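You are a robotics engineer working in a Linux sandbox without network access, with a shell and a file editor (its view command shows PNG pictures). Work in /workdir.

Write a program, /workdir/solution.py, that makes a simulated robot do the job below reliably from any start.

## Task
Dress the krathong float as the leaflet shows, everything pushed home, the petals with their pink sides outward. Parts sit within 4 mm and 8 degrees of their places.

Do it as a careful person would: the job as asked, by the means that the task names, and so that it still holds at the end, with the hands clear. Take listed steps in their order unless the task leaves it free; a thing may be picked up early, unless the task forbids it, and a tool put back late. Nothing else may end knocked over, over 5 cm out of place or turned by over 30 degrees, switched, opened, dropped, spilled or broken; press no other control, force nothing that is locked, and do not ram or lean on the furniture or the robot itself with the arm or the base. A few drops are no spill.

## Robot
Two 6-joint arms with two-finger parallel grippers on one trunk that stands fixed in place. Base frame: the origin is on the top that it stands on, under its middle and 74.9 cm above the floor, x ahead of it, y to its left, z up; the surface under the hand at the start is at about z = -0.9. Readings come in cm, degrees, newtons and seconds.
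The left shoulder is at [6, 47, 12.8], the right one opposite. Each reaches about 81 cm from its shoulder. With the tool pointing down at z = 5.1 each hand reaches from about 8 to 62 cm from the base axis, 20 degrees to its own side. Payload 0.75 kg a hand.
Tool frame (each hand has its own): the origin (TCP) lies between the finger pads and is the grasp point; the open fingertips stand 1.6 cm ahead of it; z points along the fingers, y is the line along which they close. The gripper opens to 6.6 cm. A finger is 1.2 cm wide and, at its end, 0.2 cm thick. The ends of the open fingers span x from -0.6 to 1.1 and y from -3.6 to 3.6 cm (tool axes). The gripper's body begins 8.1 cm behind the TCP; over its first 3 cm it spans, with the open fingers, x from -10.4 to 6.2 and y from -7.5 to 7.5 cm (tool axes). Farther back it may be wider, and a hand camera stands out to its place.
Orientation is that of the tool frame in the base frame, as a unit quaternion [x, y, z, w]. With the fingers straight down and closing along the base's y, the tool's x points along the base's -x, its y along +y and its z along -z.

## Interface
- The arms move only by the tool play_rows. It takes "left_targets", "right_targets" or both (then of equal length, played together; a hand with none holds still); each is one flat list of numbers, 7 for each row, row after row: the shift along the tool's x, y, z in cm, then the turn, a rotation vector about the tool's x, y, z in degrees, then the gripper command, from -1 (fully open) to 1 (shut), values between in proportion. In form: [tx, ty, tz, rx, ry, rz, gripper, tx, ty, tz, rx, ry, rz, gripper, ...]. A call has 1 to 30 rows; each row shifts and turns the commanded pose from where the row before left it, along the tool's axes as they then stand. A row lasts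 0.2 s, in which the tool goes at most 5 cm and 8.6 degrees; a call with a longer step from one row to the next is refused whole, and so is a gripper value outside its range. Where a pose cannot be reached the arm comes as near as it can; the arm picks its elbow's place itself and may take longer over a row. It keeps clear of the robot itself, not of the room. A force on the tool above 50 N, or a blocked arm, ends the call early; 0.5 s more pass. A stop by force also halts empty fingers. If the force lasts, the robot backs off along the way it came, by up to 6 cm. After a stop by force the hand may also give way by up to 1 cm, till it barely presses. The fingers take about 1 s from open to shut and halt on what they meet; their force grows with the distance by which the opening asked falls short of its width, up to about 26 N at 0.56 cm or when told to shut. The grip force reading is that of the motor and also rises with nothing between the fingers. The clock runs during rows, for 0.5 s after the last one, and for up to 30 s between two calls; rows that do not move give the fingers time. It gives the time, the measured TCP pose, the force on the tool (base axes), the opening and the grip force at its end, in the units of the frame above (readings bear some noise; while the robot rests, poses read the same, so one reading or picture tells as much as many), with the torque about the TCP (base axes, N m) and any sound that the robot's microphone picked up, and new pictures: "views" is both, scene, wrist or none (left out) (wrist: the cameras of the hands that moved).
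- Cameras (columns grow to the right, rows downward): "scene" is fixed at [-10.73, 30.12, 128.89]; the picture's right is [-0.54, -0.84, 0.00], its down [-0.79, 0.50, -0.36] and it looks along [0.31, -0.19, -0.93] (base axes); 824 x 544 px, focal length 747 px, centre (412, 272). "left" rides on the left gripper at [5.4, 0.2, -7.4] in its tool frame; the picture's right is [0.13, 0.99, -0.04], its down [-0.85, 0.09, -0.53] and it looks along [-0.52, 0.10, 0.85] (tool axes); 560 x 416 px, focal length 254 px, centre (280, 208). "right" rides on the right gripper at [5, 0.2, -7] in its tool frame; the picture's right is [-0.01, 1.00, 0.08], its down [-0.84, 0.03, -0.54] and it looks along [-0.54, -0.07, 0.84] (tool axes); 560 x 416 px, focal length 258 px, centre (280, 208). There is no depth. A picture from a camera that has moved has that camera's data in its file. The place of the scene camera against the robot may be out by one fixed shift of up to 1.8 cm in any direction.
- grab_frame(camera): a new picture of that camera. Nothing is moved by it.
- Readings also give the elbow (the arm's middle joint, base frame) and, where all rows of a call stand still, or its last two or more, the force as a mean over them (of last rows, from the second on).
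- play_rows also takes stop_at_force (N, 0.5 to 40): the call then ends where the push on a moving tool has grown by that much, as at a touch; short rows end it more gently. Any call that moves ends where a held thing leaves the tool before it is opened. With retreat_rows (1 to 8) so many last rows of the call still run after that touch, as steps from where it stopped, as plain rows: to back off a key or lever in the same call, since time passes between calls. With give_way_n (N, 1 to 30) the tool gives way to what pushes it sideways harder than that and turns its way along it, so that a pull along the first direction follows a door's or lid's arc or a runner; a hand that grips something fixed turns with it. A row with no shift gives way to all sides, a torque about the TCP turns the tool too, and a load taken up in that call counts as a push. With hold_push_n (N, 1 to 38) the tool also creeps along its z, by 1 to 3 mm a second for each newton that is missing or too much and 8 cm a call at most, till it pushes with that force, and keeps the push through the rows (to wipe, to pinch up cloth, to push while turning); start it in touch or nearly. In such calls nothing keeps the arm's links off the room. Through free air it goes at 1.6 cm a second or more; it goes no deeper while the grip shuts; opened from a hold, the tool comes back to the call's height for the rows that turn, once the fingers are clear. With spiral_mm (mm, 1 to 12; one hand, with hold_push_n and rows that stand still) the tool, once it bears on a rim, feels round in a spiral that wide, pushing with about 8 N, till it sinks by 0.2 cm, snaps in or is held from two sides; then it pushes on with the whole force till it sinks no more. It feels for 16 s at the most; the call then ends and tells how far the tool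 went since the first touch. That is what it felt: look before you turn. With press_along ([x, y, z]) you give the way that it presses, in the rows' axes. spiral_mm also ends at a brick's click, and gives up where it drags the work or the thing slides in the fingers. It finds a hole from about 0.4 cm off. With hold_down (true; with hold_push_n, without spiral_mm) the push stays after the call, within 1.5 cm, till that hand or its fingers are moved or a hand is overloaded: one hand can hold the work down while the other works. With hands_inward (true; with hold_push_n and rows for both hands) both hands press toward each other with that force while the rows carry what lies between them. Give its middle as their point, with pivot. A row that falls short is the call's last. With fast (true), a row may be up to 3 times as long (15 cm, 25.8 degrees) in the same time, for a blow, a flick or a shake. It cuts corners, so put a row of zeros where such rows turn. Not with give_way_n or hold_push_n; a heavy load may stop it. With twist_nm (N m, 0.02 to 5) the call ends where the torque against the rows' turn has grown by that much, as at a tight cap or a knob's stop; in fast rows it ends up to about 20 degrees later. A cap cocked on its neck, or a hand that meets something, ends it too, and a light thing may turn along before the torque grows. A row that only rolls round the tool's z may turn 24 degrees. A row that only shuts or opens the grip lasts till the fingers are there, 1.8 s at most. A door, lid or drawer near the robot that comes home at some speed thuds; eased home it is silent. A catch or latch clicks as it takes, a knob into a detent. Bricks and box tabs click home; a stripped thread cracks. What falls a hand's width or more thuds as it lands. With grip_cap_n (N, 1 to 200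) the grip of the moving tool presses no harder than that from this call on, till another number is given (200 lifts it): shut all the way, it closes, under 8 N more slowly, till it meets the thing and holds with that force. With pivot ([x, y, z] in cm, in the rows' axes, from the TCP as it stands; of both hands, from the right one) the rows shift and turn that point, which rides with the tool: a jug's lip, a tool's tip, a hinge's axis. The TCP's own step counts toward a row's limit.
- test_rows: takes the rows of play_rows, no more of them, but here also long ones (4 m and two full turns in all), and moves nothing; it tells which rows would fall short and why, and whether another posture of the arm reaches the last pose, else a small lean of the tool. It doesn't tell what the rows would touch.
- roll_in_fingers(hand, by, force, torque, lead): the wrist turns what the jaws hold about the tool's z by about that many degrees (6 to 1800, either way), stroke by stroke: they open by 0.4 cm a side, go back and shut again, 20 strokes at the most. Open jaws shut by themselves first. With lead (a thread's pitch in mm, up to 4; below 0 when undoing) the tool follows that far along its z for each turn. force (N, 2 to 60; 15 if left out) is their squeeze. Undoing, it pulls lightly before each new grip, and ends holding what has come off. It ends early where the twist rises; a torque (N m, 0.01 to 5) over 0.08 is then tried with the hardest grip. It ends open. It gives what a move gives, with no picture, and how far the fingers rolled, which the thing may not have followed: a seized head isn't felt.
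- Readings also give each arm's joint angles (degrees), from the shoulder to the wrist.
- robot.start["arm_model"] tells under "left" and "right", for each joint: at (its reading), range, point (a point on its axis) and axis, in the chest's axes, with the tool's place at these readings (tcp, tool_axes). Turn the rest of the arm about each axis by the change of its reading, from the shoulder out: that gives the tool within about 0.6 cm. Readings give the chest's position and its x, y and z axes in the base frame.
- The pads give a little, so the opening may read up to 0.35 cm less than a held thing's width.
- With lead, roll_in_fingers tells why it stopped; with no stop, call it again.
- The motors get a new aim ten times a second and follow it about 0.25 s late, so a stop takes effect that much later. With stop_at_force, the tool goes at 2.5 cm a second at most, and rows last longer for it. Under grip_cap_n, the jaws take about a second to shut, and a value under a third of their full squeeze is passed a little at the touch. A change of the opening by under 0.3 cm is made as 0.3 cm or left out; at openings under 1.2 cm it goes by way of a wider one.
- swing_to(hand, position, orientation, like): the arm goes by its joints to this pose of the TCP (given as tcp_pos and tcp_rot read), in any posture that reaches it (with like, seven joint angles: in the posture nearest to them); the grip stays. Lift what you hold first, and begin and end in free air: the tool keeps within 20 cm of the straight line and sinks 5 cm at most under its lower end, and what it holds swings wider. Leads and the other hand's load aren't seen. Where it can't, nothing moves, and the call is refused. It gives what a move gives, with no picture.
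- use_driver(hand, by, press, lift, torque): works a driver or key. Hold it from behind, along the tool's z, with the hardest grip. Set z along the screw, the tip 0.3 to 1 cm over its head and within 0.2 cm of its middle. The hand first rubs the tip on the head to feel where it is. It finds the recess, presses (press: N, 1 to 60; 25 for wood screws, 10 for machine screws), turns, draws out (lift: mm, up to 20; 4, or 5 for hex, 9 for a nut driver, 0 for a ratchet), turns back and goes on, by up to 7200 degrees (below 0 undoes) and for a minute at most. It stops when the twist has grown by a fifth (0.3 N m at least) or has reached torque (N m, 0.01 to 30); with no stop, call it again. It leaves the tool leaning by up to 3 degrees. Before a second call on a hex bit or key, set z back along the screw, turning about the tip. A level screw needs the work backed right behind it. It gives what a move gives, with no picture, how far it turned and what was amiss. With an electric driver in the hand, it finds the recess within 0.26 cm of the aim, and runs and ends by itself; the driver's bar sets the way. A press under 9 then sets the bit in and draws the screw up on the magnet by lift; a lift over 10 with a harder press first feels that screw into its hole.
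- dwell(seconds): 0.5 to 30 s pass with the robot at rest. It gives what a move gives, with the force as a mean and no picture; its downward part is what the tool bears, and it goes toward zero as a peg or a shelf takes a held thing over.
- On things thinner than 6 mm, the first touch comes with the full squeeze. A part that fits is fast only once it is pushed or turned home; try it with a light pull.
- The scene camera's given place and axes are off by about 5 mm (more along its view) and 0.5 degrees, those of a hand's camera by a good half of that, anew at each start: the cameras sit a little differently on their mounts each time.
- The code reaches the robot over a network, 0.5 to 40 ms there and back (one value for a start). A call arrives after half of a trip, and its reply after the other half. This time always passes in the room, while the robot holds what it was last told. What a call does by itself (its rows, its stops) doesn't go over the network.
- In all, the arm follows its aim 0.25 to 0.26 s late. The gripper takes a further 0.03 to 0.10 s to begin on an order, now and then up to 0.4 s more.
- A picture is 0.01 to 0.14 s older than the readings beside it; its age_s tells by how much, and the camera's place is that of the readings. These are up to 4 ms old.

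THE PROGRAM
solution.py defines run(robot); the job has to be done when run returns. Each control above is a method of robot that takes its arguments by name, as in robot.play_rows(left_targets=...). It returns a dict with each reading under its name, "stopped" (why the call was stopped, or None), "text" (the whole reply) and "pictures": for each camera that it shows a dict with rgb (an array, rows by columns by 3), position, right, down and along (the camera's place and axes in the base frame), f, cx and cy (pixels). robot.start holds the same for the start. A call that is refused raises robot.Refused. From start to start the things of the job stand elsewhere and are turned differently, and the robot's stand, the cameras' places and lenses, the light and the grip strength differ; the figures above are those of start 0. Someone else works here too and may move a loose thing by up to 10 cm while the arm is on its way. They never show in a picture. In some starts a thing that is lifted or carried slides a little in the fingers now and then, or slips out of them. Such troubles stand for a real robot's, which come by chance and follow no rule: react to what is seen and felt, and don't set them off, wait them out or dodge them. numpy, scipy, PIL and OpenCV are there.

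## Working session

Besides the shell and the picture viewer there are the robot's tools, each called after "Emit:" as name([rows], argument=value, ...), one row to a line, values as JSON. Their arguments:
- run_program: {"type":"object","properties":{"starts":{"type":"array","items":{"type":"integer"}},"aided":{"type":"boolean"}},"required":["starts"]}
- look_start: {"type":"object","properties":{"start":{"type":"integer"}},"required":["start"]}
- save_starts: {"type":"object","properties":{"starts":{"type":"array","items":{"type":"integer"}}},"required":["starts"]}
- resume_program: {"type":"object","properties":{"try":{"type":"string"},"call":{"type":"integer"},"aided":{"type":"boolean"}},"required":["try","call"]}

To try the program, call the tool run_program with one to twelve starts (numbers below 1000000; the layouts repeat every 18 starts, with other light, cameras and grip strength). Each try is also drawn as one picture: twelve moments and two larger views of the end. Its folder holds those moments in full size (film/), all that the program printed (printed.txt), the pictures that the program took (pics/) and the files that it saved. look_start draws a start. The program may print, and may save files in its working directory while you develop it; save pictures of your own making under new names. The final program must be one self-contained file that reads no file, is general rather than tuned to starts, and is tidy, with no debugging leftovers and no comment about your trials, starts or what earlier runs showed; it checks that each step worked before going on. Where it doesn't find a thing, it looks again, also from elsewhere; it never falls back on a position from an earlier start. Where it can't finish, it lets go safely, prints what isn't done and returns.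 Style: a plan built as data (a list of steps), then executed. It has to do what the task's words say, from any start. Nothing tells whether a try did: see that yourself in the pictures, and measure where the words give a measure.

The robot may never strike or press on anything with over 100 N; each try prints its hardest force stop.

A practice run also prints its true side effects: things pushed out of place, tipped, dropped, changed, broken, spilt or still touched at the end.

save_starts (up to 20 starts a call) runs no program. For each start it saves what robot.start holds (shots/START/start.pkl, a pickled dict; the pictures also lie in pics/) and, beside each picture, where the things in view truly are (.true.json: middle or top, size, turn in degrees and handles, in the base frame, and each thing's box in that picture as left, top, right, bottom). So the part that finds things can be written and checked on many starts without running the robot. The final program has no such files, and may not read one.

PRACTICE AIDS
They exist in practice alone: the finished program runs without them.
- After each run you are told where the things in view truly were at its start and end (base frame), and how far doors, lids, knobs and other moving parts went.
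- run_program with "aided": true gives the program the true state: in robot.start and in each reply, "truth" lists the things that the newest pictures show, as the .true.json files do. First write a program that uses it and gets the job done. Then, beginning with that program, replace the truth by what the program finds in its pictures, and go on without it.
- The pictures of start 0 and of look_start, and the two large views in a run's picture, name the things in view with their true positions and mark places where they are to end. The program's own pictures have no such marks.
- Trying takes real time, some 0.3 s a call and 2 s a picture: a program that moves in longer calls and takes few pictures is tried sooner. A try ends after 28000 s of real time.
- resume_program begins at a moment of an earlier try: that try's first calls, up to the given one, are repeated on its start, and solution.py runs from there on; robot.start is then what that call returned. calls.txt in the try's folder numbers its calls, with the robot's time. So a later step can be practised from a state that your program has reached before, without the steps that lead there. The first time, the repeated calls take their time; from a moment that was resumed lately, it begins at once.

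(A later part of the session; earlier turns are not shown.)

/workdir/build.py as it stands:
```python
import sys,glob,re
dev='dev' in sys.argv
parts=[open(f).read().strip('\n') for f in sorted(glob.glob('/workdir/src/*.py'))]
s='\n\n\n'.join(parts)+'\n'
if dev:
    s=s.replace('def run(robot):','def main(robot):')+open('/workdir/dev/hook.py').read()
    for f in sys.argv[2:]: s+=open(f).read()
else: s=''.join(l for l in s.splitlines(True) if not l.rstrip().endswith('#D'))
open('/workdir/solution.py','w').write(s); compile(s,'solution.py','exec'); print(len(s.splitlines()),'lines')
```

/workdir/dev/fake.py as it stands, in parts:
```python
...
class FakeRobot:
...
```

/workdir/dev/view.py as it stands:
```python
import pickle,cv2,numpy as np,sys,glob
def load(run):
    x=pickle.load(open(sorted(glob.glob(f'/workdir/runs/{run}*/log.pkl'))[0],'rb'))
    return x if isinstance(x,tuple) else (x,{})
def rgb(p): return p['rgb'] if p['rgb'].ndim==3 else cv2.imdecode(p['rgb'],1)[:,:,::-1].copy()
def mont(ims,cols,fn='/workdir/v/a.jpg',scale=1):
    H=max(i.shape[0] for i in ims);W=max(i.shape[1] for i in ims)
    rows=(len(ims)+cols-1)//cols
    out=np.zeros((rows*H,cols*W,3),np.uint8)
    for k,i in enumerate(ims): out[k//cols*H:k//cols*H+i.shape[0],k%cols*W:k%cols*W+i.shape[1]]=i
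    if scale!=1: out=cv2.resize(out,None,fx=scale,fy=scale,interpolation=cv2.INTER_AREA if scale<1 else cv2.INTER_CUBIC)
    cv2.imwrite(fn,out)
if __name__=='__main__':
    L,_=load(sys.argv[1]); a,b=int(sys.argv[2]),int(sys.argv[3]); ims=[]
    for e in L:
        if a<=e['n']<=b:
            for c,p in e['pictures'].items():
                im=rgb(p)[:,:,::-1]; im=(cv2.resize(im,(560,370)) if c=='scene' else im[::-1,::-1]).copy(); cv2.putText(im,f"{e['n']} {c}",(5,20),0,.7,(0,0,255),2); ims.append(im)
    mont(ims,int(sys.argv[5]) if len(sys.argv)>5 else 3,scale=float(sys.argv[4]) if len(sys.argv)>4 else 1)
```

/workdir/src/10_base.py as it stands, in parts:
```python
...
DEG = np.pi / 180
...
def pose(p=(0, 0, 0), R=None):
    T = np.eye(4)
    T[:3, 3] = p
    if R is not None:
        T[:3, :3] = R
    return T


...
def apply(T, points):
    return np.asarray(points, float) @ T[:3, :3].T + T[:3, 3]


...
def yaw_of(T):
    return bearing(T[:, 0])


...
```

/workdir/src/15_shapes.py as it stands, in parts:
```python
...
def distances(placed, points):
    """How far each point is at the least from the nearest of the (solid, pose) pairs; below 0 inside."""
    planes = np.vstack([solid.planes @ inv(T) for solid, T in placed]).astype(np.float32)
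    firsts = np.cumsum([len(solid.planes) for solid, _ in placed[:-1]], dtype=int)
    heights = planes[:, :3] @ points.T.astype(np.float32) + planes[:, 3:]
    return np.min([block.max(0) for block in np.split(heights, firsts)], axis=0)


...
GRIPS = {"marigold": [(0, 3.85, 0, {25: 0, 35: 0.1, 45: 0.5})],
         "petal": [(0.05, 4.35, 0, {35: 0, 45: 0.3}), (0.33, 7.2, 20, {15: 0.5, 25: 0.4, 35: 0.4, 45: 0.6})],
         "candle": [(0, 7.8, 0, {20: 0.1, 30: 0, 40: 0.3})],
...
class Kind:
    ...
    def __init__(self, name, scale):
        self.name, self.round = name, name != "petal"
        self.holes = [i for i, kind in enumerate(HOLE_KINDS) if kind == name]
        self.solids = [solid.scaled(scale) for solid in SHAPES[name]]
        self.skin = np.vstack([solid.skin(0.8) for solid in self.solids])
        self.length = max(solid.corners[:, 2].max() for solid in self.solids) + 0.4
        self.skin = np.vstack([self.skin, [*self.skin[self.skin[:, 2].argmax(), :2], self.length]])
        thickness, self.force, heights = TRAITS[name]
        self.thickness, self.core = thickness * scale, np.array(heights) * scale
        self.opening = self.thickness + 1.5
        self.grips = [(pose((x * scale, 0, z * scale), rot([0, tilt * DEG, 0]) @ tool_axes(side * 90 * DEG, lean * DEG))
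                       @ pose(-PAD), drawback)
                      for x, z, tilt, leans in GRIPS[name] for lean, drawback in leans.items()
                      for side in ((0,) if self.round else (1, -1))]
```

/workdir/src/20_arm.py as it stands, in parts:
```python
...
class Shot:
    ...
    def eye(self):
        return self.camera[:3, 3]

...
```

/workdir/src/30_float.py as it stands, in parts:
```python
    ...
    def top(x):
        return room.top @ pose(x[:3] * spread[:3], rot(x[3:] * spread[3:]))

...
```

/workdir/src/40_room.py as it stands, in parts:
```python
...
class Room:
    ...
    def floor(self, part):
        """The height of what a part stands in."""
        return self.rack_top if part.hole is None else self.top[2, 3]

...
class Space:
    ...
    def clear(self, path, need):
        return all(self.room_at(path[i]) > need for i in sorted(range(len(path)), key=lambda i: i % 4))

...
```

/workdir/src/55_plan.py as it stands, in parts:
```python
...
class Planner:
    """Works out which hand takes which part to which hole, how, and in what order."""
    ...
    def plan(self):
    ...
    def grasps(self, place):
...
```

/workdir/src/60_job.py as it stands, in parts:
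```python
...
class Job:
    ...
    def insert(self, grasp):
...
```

View /workdir/runs/013_start2/film.png

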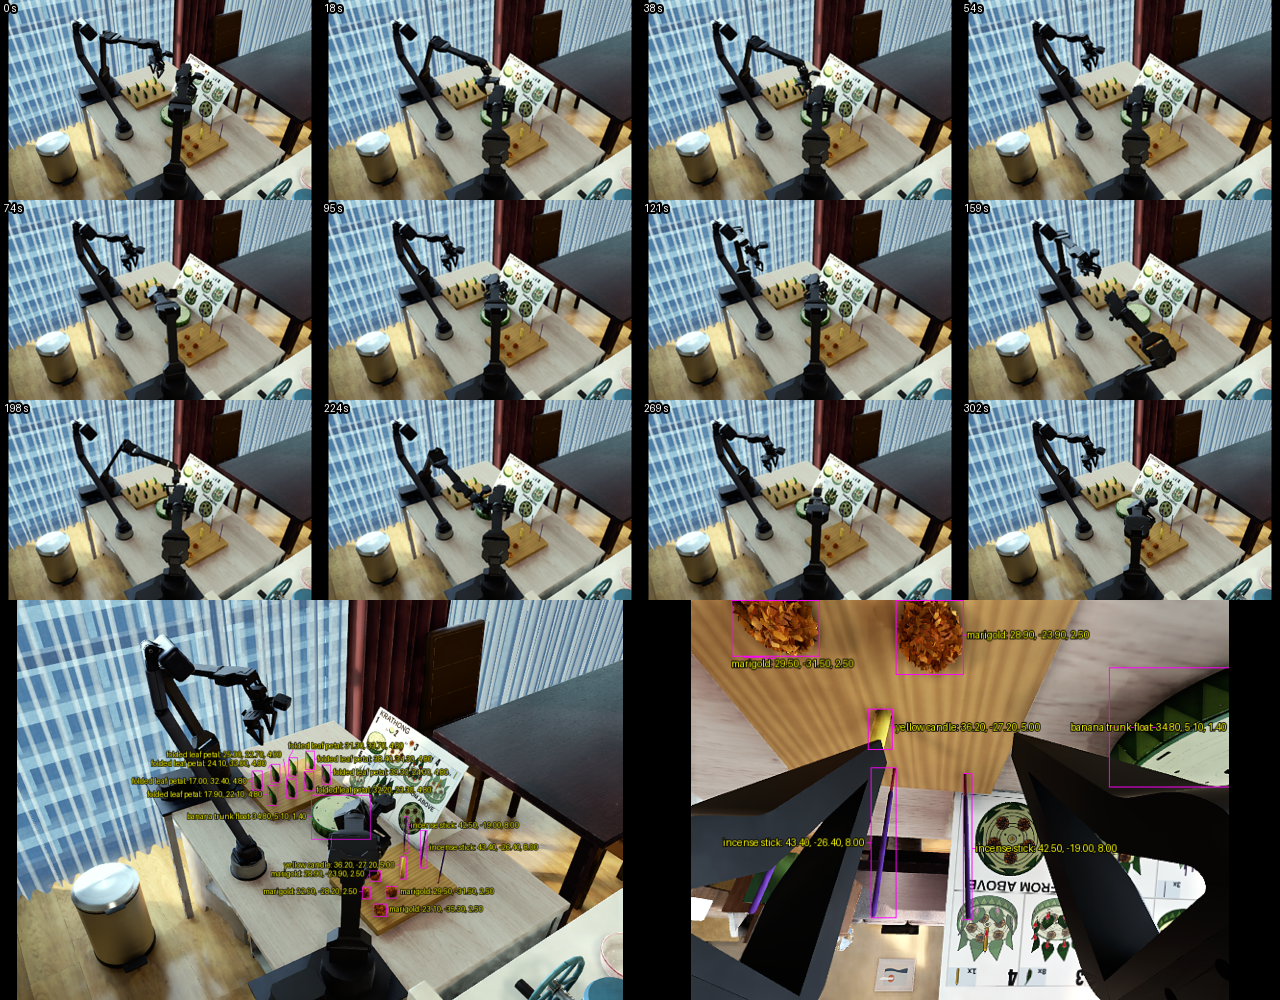

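```bash
cd /workdir && python - <<'E'
import sys; sys.path.insert(0,'/workdir/dev')
from view import *
L,ex=load('013_start2'); last=None
for e in L[62:80]:
    f=[t for t in e.get('truth') or [] if 'float' in t['name']]
    print(e['n'],e['time'],e['left_tcp_pos'],e['right_tcp_pos'],f and (f[0]['centre'],f[0]['yaw']))
E
grep "stand " runs/013_start5/trace.txt | awk '{print}' | python -c "
import sys,re
for l in sys.stdin:
    m=re.search(r'\] (\S+) (\S+) (\S+) \[',l)
    if float(m[3])>.29: print(l.strip())" | head -24; for n in 3 4 6 8; do grep -a " gauge .*\[\|HIT\|station" runs/F_start${n}_/trace.txt | tail -2; done; grep HIT runs/F_start1_/trace.txt
```

```text
62 178.2 [13.74, 8.52, 17.74] [14.49, -17.78, 26.14] ([34.3, -2.3, 1.4], -93.0)
63 179.1 [13.7, 8.53, 17.73] [14.49, -17.78, 26.14] ([34.3, -2.3, 1.4], -93.0)
64 183.8 [13.7, 8.53, 17.73] [19.67, -26.31, 25.05] ([34.3, -2.3, 1.4], -93.0)
65 188.2 [19.9, -1.91, 18.07] [19.66, -26.32, 25.04] ([34.3, -2.3, 1.4], -93.0)
66 189.1 [19.9, -1.92, 18.05] [19.66, -26.32, 25.04] ([34.3, -2.3, 1.4], -93.0)
67 190.7 [20.06, -2.08, 11.51] [19.66, -26.32, 25.04] ([34.3, -2.3, 1.4], -93.0)
68 191.6 [20.07, -2.07, 11.48] [19.66, -26.32, 25.04] ([34.3, -2.3, 1.4], -93.0)
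69 197.3 [37.89, 4.74, 8.83] [19.66, -26.32, 25.04] ([34.8, 5.1, 1.4], -92.0)
70 198.2 [37.88, 4.74, 8.81] [19.66, -26.32, 25.04] ([34.8, 5.1, 1.4], -92.0)
71 200.6 [34.43, 6.5, 13.99] [19.66, -26.32, 25.04] ([34.8, 5.1, 1.4], -92.0)
72 201.5 [34.44, 6.53, 13.97] [19.66, -26.32, 25.04] ([34.8, 5.1, 1.4], -92.0)
73 205.3 [32.19, 5.93, 7.79] [19.66, -26.32, 25.04] ([34.8, 5.1, 1.4], -92.0)
74 206.3 [32.2, 5.95, 7.78] [19.66, -26.32, 25.04] ([34.8, 5.1, 1.4], -92.0)
75 210.7 [32.09, 1.99, 8.15] [19.66, -26.32, 25.04] ([34.8, 5.1, 1.4], -92.0)
76 211.6 [32.12, 1.99, 8.15] [19.66, -26.32, 25.04] ([34.8, 5.1, 1.4], -92.0)
77 216.0 [28.43, 3.15, 8.39] [19.66, -26.32, 25.04] ([34.8, 5.1, 1.4], -92.0)
78 217.0 [28.39, 3.12, 8.4] [19.66, -26.32, 25.04] ([34.8, 5.1, 1.4], -92.0)
79 220.8 [27.37, 2.32, 13.89] [19.66, -26.32, 25.04] ([34.8, 5.1, 1.4], -92.0)
50 118 stand petal [44.46 32.71  0.03] 173.84 0.76 0.62 [46, 46, 46, 47]
50 118 stand petal [43.52 21.98 -0.02] 175.66 0.75 0.63 [41, 38, 43, 45]
50 118 stand petal [36.11 22.59 -0.06] 177.39 0.72 0.6 [49, 37, 41, 44]
50 118 stand petal [37.05 33.38 -0.02] 174.69 0.71 0.6 [53, 37, 43, 42]
50 118 stand petal [37.11 33.32 -0.04] 175.16 0.63 0.58 [53, 37, 43, 41]
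50 118 stand petal [28.67 23.21 -0.08] 176.91 0.59 0.55 [47, 48, 40, 43]
50 118 stand petal [29.56 33.94  0.04] 174.87 0.58 0.51 [60, 59, 52, 51]
50 118 stand petal [37.   33.35  0.07] 173.81 0.56 0.58 [60, 50, 51, 52]
50 118 stand petal [49.17  0.79  0.25] -32.63 0.5 0.42 [35, 35, 14, 43]
50 118 stand candle [48.68 -0.37  0.06] 0.0 0.44 0.3 [25, 25, 9, 31]
50 118 stand candle [52.54 -1.42  0.07] 0.0 0.44 0.3 [25, 24, 0, 26]
61 155 stand marigold [ 27.23 -25.75   0.15] -0.0 0.75 0.51 [26, 28, 29, 31]
61 155 stand marigold [ 26.76 -33.43   0.12] -0.0 0.75 0.48 [30, 30, 29, 29]
61 155 stand marigold [ 20.26 -29.22   0.21] -0.0 0.75 0.45 [27, 27, 24, 33]
61 155 stand marigold [ 20.68 -21.92   0.18] -0.0 0.71 0.52 [24, 27, 23, 18]
61 155 stand marigold [ 48.58 -17.75  -0.13] -0.0 0.63 0.31 [20, 20, 20, 22]
61 155 stand marigold [52.4  -1.72  0.09] 0.0 0.52 0.31 [18, 18, 0, 21]
61 155 stand marigold [54.74  3.93  0.09] 0.0 0.5 0.31 [16, 16, 0, 15]
61 155 stand marigold [ 19.78 -36.39   0.15] 0.0 0.48 0.44 [11, 0, 24, 30]
61 155 stand petal [ 48.04 -16.07   0.13] -24.81 0.55 0.32 [37, 35, 25, 37]
61 155 stand petal [ 52.3  -16.82   0.77] 33.44 0.52 0.3 [42, 42, 36, 21]
61 155 stand petal [48.89 -3.78  0.19] 8.5 0.51 0.4 [33, 35, 7, 45]
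61 155 stand petal [ 54.95 -13.11  -0.14] -132.32 0.51 0.3 [38, 36, 18, 31]
61 155 stand petal [49.84 -1.65 -0.02] 15.86 0.48 0.37 [27, 29, 4, 36]
325 596 gauge petal [2.65 0.   3.94] [ 0.02 -0.05 -0.18] [0.68 1.03 0.73] [0.59 0.  ] 0.78
325 596 gauge petal [2.79 0.03 3.87] [ 0.16 -0.02 -0.25] [-0.08  4.1   0.1 ] [0.6 0. ] 0.78
143 340 gauge marigold [ 1.79 -0.04  4.11] [ 0.   -0.04  0.06] [ 0.16 -0.12  0.3 ] [0.59 0.  ] 2.75
143 340 gauge marigold [ 1.79 -0.03  4.11] [ 0.   -0.03  0.06] [ 0.45 -0.1   1.25] [0.59 0.  ] 2.75
329 597 gauge petal [2.7  0.03 4.28] [ 0.02 -0.02  0.09] [0.11 0.34 0.38] [0.53 0.  ] 0.79
329 597 gauge petal [2.72 0.04 4.23] [ 0.04 -0.02  0.05] [-0.1   0.57  0.14] [0.53 0.  ] 0.79
143 342 gauge marigold [1.76 0.03 4.  ] [0.02 0.03 0.05] [-0.01 -0.38 -0.33] [0.67 0.  ] 2.68
143 342 gauge marigold [1.76 0.03 4.  ] [0.02 0.03 0.05] [-0.29 -0.31 -0.67] [0.67 0.  ] 2.68
428 733 HIT right marigold 13 -0.03
```

```bash
cd /workdir && pkill -f fake.py; cat > dev/c1.py <<'E'
import sys; sys.argv=sys.argv[:2]; __name__='x'
exec(open('/workdir/dev/fake.py').read())
trace=lambda *a:print(*a)
for n in map(int,sys.argv[1].split(',')):
    r=FakeRobot(n); arms=list(r.arms.values()); P=Planner(r.room,arms); k=r.room.kinds['petal']
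    seats={p.hole:p for p in P.places if p.hole is not None}; base=frozenset([p for p in r.room.parts if p.kind.name in('candle','incense')]+[seats[h] for h in range(9,14)])
    print('layout',n,r.room.top[:3,3],yaw_of(r.room.top)/DEG,r.room.scale)
    print(' '*8,' '.join('%4s%s    '%(('%d'%round(np.arccos(-g[2,2])/DEG))+('U' if g[2,3]>6 else 'L'),'+' if g[1,2]>0 else '-') for g,_ in k.grips))
    for a in arms:
      for h in range(1,9):
        G={key[1]:g for key,g in P.grasps(seats[h]) if key[0] is a}; row=[]
        for i in range(len(k.grips)):
            g=G.get(i); c=lambda x:'%2d'%np.clip(np.floor(x*10),-9,25)
            row.append('    .    ' if not g else c(min([v for p,v in g.rooms.items() if p in base],default=9))+' '+c(g.rooms.get(seats[(h-2)%8+1],9))+' '+c(g.rooms.get(seats[h%8+1],9))+('h' if any(p.kind is k for p in g.hiders) else ' '))
        print(a.hand[0],h,'%4d'%((h-1)*45),'|'.join(row))
    for p in r.room.parts[:8:3]: print('rack',p.pose[:2,3],sorted(key[1] for key,g in P.grasps(p) if key[0] is arms[0]))
E
python dev/c1.py 2,5
```

```text
layout 2 [34.3 -2.3  3.3] -3.0 0.945
          35L+      35L-      45L+      45L-      25U+      25U-      32U+      32U-      40U+      40U-      48U+      48U-    
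l 1    0     .    |-1 25 -9 |    .    |-1 22 -9 |    .    |    .    |    .    |    .    |    .    |    .    |    .    |    .    
l 2   45     .    | 3 25 -9 |    .    |    .    |    .    |19 25 25 |    .    |22 25 25 |    .    |25 25 19 |    .    |25 25  9 
l 3   90     .    | 4 25 -9 |    .    | 4 22 -9 |16 25 25 |18 25 25 |18 25 25 |19 25 25 |19 18 25 |19 25 19 |    .    |17 25  9 
l 4  135  1 -9 25 |-1 25 -9 | 1 -9 22 |-2 22 -9 |17 25 25 |13 25 25 |17 25 25 |15 25 25 |15 18 25 |16 25 19 |15  8 25 |17 25  9 
l 5  180  7 -9 25 |    .    | 3 -9 22 |    .    |25 25 25 |    .    |25 25 25 |    .    |25 18 25 |    .    |    .    |    .    
l 6  225 -1 -9 25 |    .    |-2 -9 22 |    .    |    .    |    .    |12 25 25 |    .    |14 18 25 |    .    |16  8 25 |    .    
l 7  270     .    |    .    |    .    |    .    |    .    |    .    |    .    |    .    |    .    |    .    |    .    |    .    
l 8  315     .    |    .    |    .    |    .    |    .    |    .    |    .    |    .    |    .    |    .    |    .    |    .    
r 1    0 -1 -9 25 |    .    |-8 -9 22 |    .    |    .    |    .    |    .    |    .    |12 18 25 |    .    |    .    |    .    
r 2   45     .    |    .    |    .    |    .    |    .    |    .    |    .    |    .    |    .    |    .    |    .    |    .    
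r 3   90     .    | 4 25 -9 |    .    | 4 22 -9 |    .    |    .    |    .    |    .    |    .    |    .    |    .    |    .    
r 4  135     .    |-1 25 -9 |    .    |-2 22 -9 |    .    |13 25 25 |    .    |15 25 25 |    .    |16 25 19 |    .    |17 25  9 
r 5  180     .    | 6 25 -9 |    .    | 4 22 -9 |    .    |25 25 25 |    .    |25 25 25 |    .    |25 25 19 |    .    |    .    
r 6  225 -1 -9 25 | 1 25 -9 |-2 -9 22 | 1 22 -9 |13 25 25 |15 25 25 |12 25 25 |15 25 25 |14 18 25 |14 25 19 |16  8 25 |13 25  9 
r 7  270  4 -9 25 |    .    | 4 -9 22 |    .    |19 25 25 |18 25 25 |21 25 25 |16 25 25 |19 18 25 |-9 25 19 |17  8 25 |-9 25  9 
r 8  315  2 -9 25 |    .    |    .    |    .    |-9 25 25 |    .    |-9 25 25 |    .    |-9 18 25 |    .    |    .    |    .    
rack [17.45 32.44] [0, 4, 6]
rack [25.45 22.74] [0, 1, 2, 3, 4, 6, 10]
rack [38.85 34.34] [0, 1, 2, 3, 4, 5, 6, 7, 8, 9, 10]
layout 5 [34.9 -4.7  3.5] -6.0 0.97
          35L+      35L-      45L+      45L-      25U+      25U-      32U+      32U-      40U+      40U-      48U+      48U-    
l 1    0     .    |-1 25 -9 |    .    |-1 23 -9 |    .    |    .    |    .    |    .    |    .    |    .    |    .    |    .    
l 2   45     .    | 3 25 -9 |    .    |    .    |    .    |19 25 25 |    .    |23 25 25 |    .    |25 25 17 |    .    |25 25 10 
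l 3   90     .    | 4 25 -9 |    .    | 5 23 -9 |17 25 25 |19 25 25 |18 25 25 |20 25 25 |    .    |20 25 17 |    .    |18 25 10 
l 4  135  1 -9 25 |-1 25 -9 | 1 -9 23 |    .    |17 25 25 |14 25 25 |18 25 25 |16 25 25 |16 18 25 |16 25 17 |16  9 25 |18 25 10 
l 5  180  7 -9 25 |    .    | 3 -9 23 |    .    |25 25 25 |    .    |25 25 25 |    .    |25 18 25 |    .    |    .    |    .    
l 6  225 -1 -9 25 |    .    |-2 -9 23 |    .    |    .    |    .    |    .    |    .    |15 18 25 |    .    |16  9 25 |    .    
l 7  270     .    |    .    |    .    |    .    |    .    |    .    |    .    |    .    |    .    |    .    |    .    |    .    
l 8  315     .    |    .    |    .    |    .    |    .    |    .    |    .    |    .    |    .    |    .    |    .    |    .    
r 1    0 -1 -9 25 |    .    |-5 -9 23 |    .    |    .    |    .    |14 25 25 |    .    |13 18 25 |    .    | 2  9 25 |    .    
r 2   45     .    |    .    |    .    |    .    |    .    |    .    |    .    |    .    |    .    |    .    |    .    |    .    
r 3   90     .    | 4 25 -9 |    .    | 5 23 -9 |    .    |    .    |    .    |    .    |    .    |    .    |    .    |    .    
r 4  135     .    |-1 25 -9 |    .    |-2 23 -9 |    .    |14 25 25 |    .    |16 25 25 |    .    |16 25 17 |    .    |18 25 10 
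r 5  180     .    | 6 25 -9 |    .    |    .    |    .    |25 25 25 |    .    |25 25 25 |    .    |    .    |    .    |    .    
r 6  225 -1 -9 25 | 1 25 -9 |-2 -9 23 | 1 23 -9 |14 25 25 |16 25 25 |13 25 25 |16 25 25 |15 18 25 |14 25 17 |16  9 25 |14 25 10 
r 7  270  4 -9 25 | 0 25 -9 | 5 -9 23 |    .    |18 25 25 |19 25 25 |22 25 25 |12 25 25 |20 18 25 |-9 25 17 |18  9 25 |-9 25 10 
r 8  315     .    |    .    |    .    |    .    |-9 25 25 |    .    |-9 25 25 |    .    |-9 18 25 |    .    |    .    |    .    
rack [21.85 34.57] [0, 1, 2, 3, 4, 6, 8, 10]
rack [28.55 23.47] [0, 1, 2, 3, 4, 5, 6, 8, 10]
rack [43.95 33.17] [0, 1, 2, 3, 4, 5, 6, 7, 8, 9, 10, 11]
```

```bash
cd /workdir && cat > dev/ed.py <<'E'
def sub(f,a,b):
    f='/workdir/src/'+f if '/' not in f else f
    s=open(f).read(); assert s.count(a)==1,(f,a,s.count(a)); open(f,'w').write(s.replace(a,b))
def span(f,a,b,new):
    f='/workdir/src/'+f if '/' not in f else f
    s=open(f).read(); i=s.index(a); j=s.index(b,i) if b else len(s); open(f,'w').write(s[:i]+new+s[j:])
E
python - <<'E'
exec(open('/workdir/dev/ed.py').read())
sub('15_shapes.py','''[(0.05, 4.35, 0, {35: 0, 45: 0.3}), (0.33, 7.2, 20, {15: 0.5, 25: 0.4, 35: 0.4, 45: 0.6})],''','''[(0.05, 4.6, 0, {35: 0, 45: 0.3}),
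                   (0.33, 7.2, 20, {-8: 1.0, 0: 0.7, 8: 0.5, 16: 0.4, 25: 0.4, 35: 0.4, 45: 0.6})],''')
sub('15_shapes.py','self.thickness + 1.5','self.thickness + 1.2')
E
cat > dev/c2.py <<'E'
import sys; __name__='x'
exec(open('/workdir/dev/fake.py').read())
T=[]; trace=lambda *a:T.append(a); rng=np.random.default_rng(1)
for n in range(int(sys.argv[1]),18,2):
    r=FakeRobot(n); arms=list(r.arms.values()); top=r.room.top; out=[]
    for k in range(int(sys.argv[2])):
        while True:
            a=rng.uniform(0,7); d=rng.uniform(5,10)*np.array([np.cos(a),np.sin(a),0])*(k>0); r.room.top=pose(d)@top
            if distances([(r.room.fixtures[f],np.eye(4)) for f in('left','right','ahead')],apply(r.room.top,r.room.float.corners)).min()>.5 or not k: break
        T.clear(); t0=time.time()
        try: Planner(r.room,arms).plan(); res='%d/%d'%(T[1][2],len(T[1][3]))
        except Trouble as e: res='FAIL '+str(e)[-6:]
        out.append('(%d,%d) %s'%(*d[:2],res))
    print(n,top[:2,3],' '.join(out),round(time.time()-t0),flush=True)
E
python build.py dev; (python dev/c2.py 0 4 > /tmp/a & python dev/c2.py 1 4 > /tmp/b; wait; cat /tmp/a /tmp/b | sort -n)
```

```text
1512 lines
0 [35.9  0.9] (0,0) 24/10 (-4,5) 18/8 (-3,-3) 24/10 (-3,6) 18/8 5
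1 [37.  0.] (0,0) 26/10 (-4,5) 19/8 (-6,6) 19/8 (-3,6) 19/8 5
2 [34.3 -2.3] (0,0) 27/10 (0,6) 23/9 (-9,-2) 24/9 (-5,0) 24/9 5
3 [38.6 -3. ] (0,0) 25/10 (0,6) 26/10 (-9,-2) 25/10 (-5,-3) 24/10 5
4 [38.8 -3.1] (0,0) 25/10 (-7,-3) 25/10 (2,8) 23/9 (1,5) 25/10 5
5 [34.9 -4.7] (0,0) 26/10 (-5,0) 25/10 (2,8) 24/10 (1,5) 23/9 5
6 [39.2 -3.1] (0,0) 25/10 (-1,4) 24/10 (0,8) 22/9 (-2,-4) 27/10 5
7 [36.4 -2.1] (0,0) 25/10 (-1,4) 22/9 (0,8) 25/10 (-5,3) 22/9 5
8 [38.8 -2.1] (0,0) 25/9 (-5,3) 23/9 (-4,1) 23/9 (-1,6) 23/9 5
9 [36.7 -2.7] (0,0) 26/10 (-4,1) 23/9 (-1,6) 22/9 (-7,3) 22/9 5
10 [33.3 -5.7] (0,0) 24/9 (-7,3) 21/8 (-4,-3) 23/9 (-1,5) 23/9 5
11 [35.4 -6.6] (0,0) 28/11 (-1,5) 23/9 (-2,8) 22/9 (-6,3) 23/9 5
12 [36.4 -3.1] (0,0) 26/10 (-6,3) 23/9 (-6,0) 24/9 (-2,6) 22/9 5
13 [39.8 -2.3] (0,0) 26/10 (-6,0) 25/10 (-2,6) 22/9 (-4,6) 22/9 5
14 [34.7  1.8] (0,0) 24/10 (0,5) 19/8 (-8,-3) 22/8 (-4,-2) 24/10 6
15 [39.9 -7. ] (0,0) 31/11 (0,5) 26/10 (-8,-3) 25/9 (-4,7) 24/9 5
16 [40.6 -1.5] (0,0) 28/11 (-4,8) 21/9 (1,6) 26/10 (0,9) 21/9 4
17 [36.5  2.1] (0,0) 23/9 (-4,8) 19/8 (1,6) 22/9 (-9,3) 19/8 5
```

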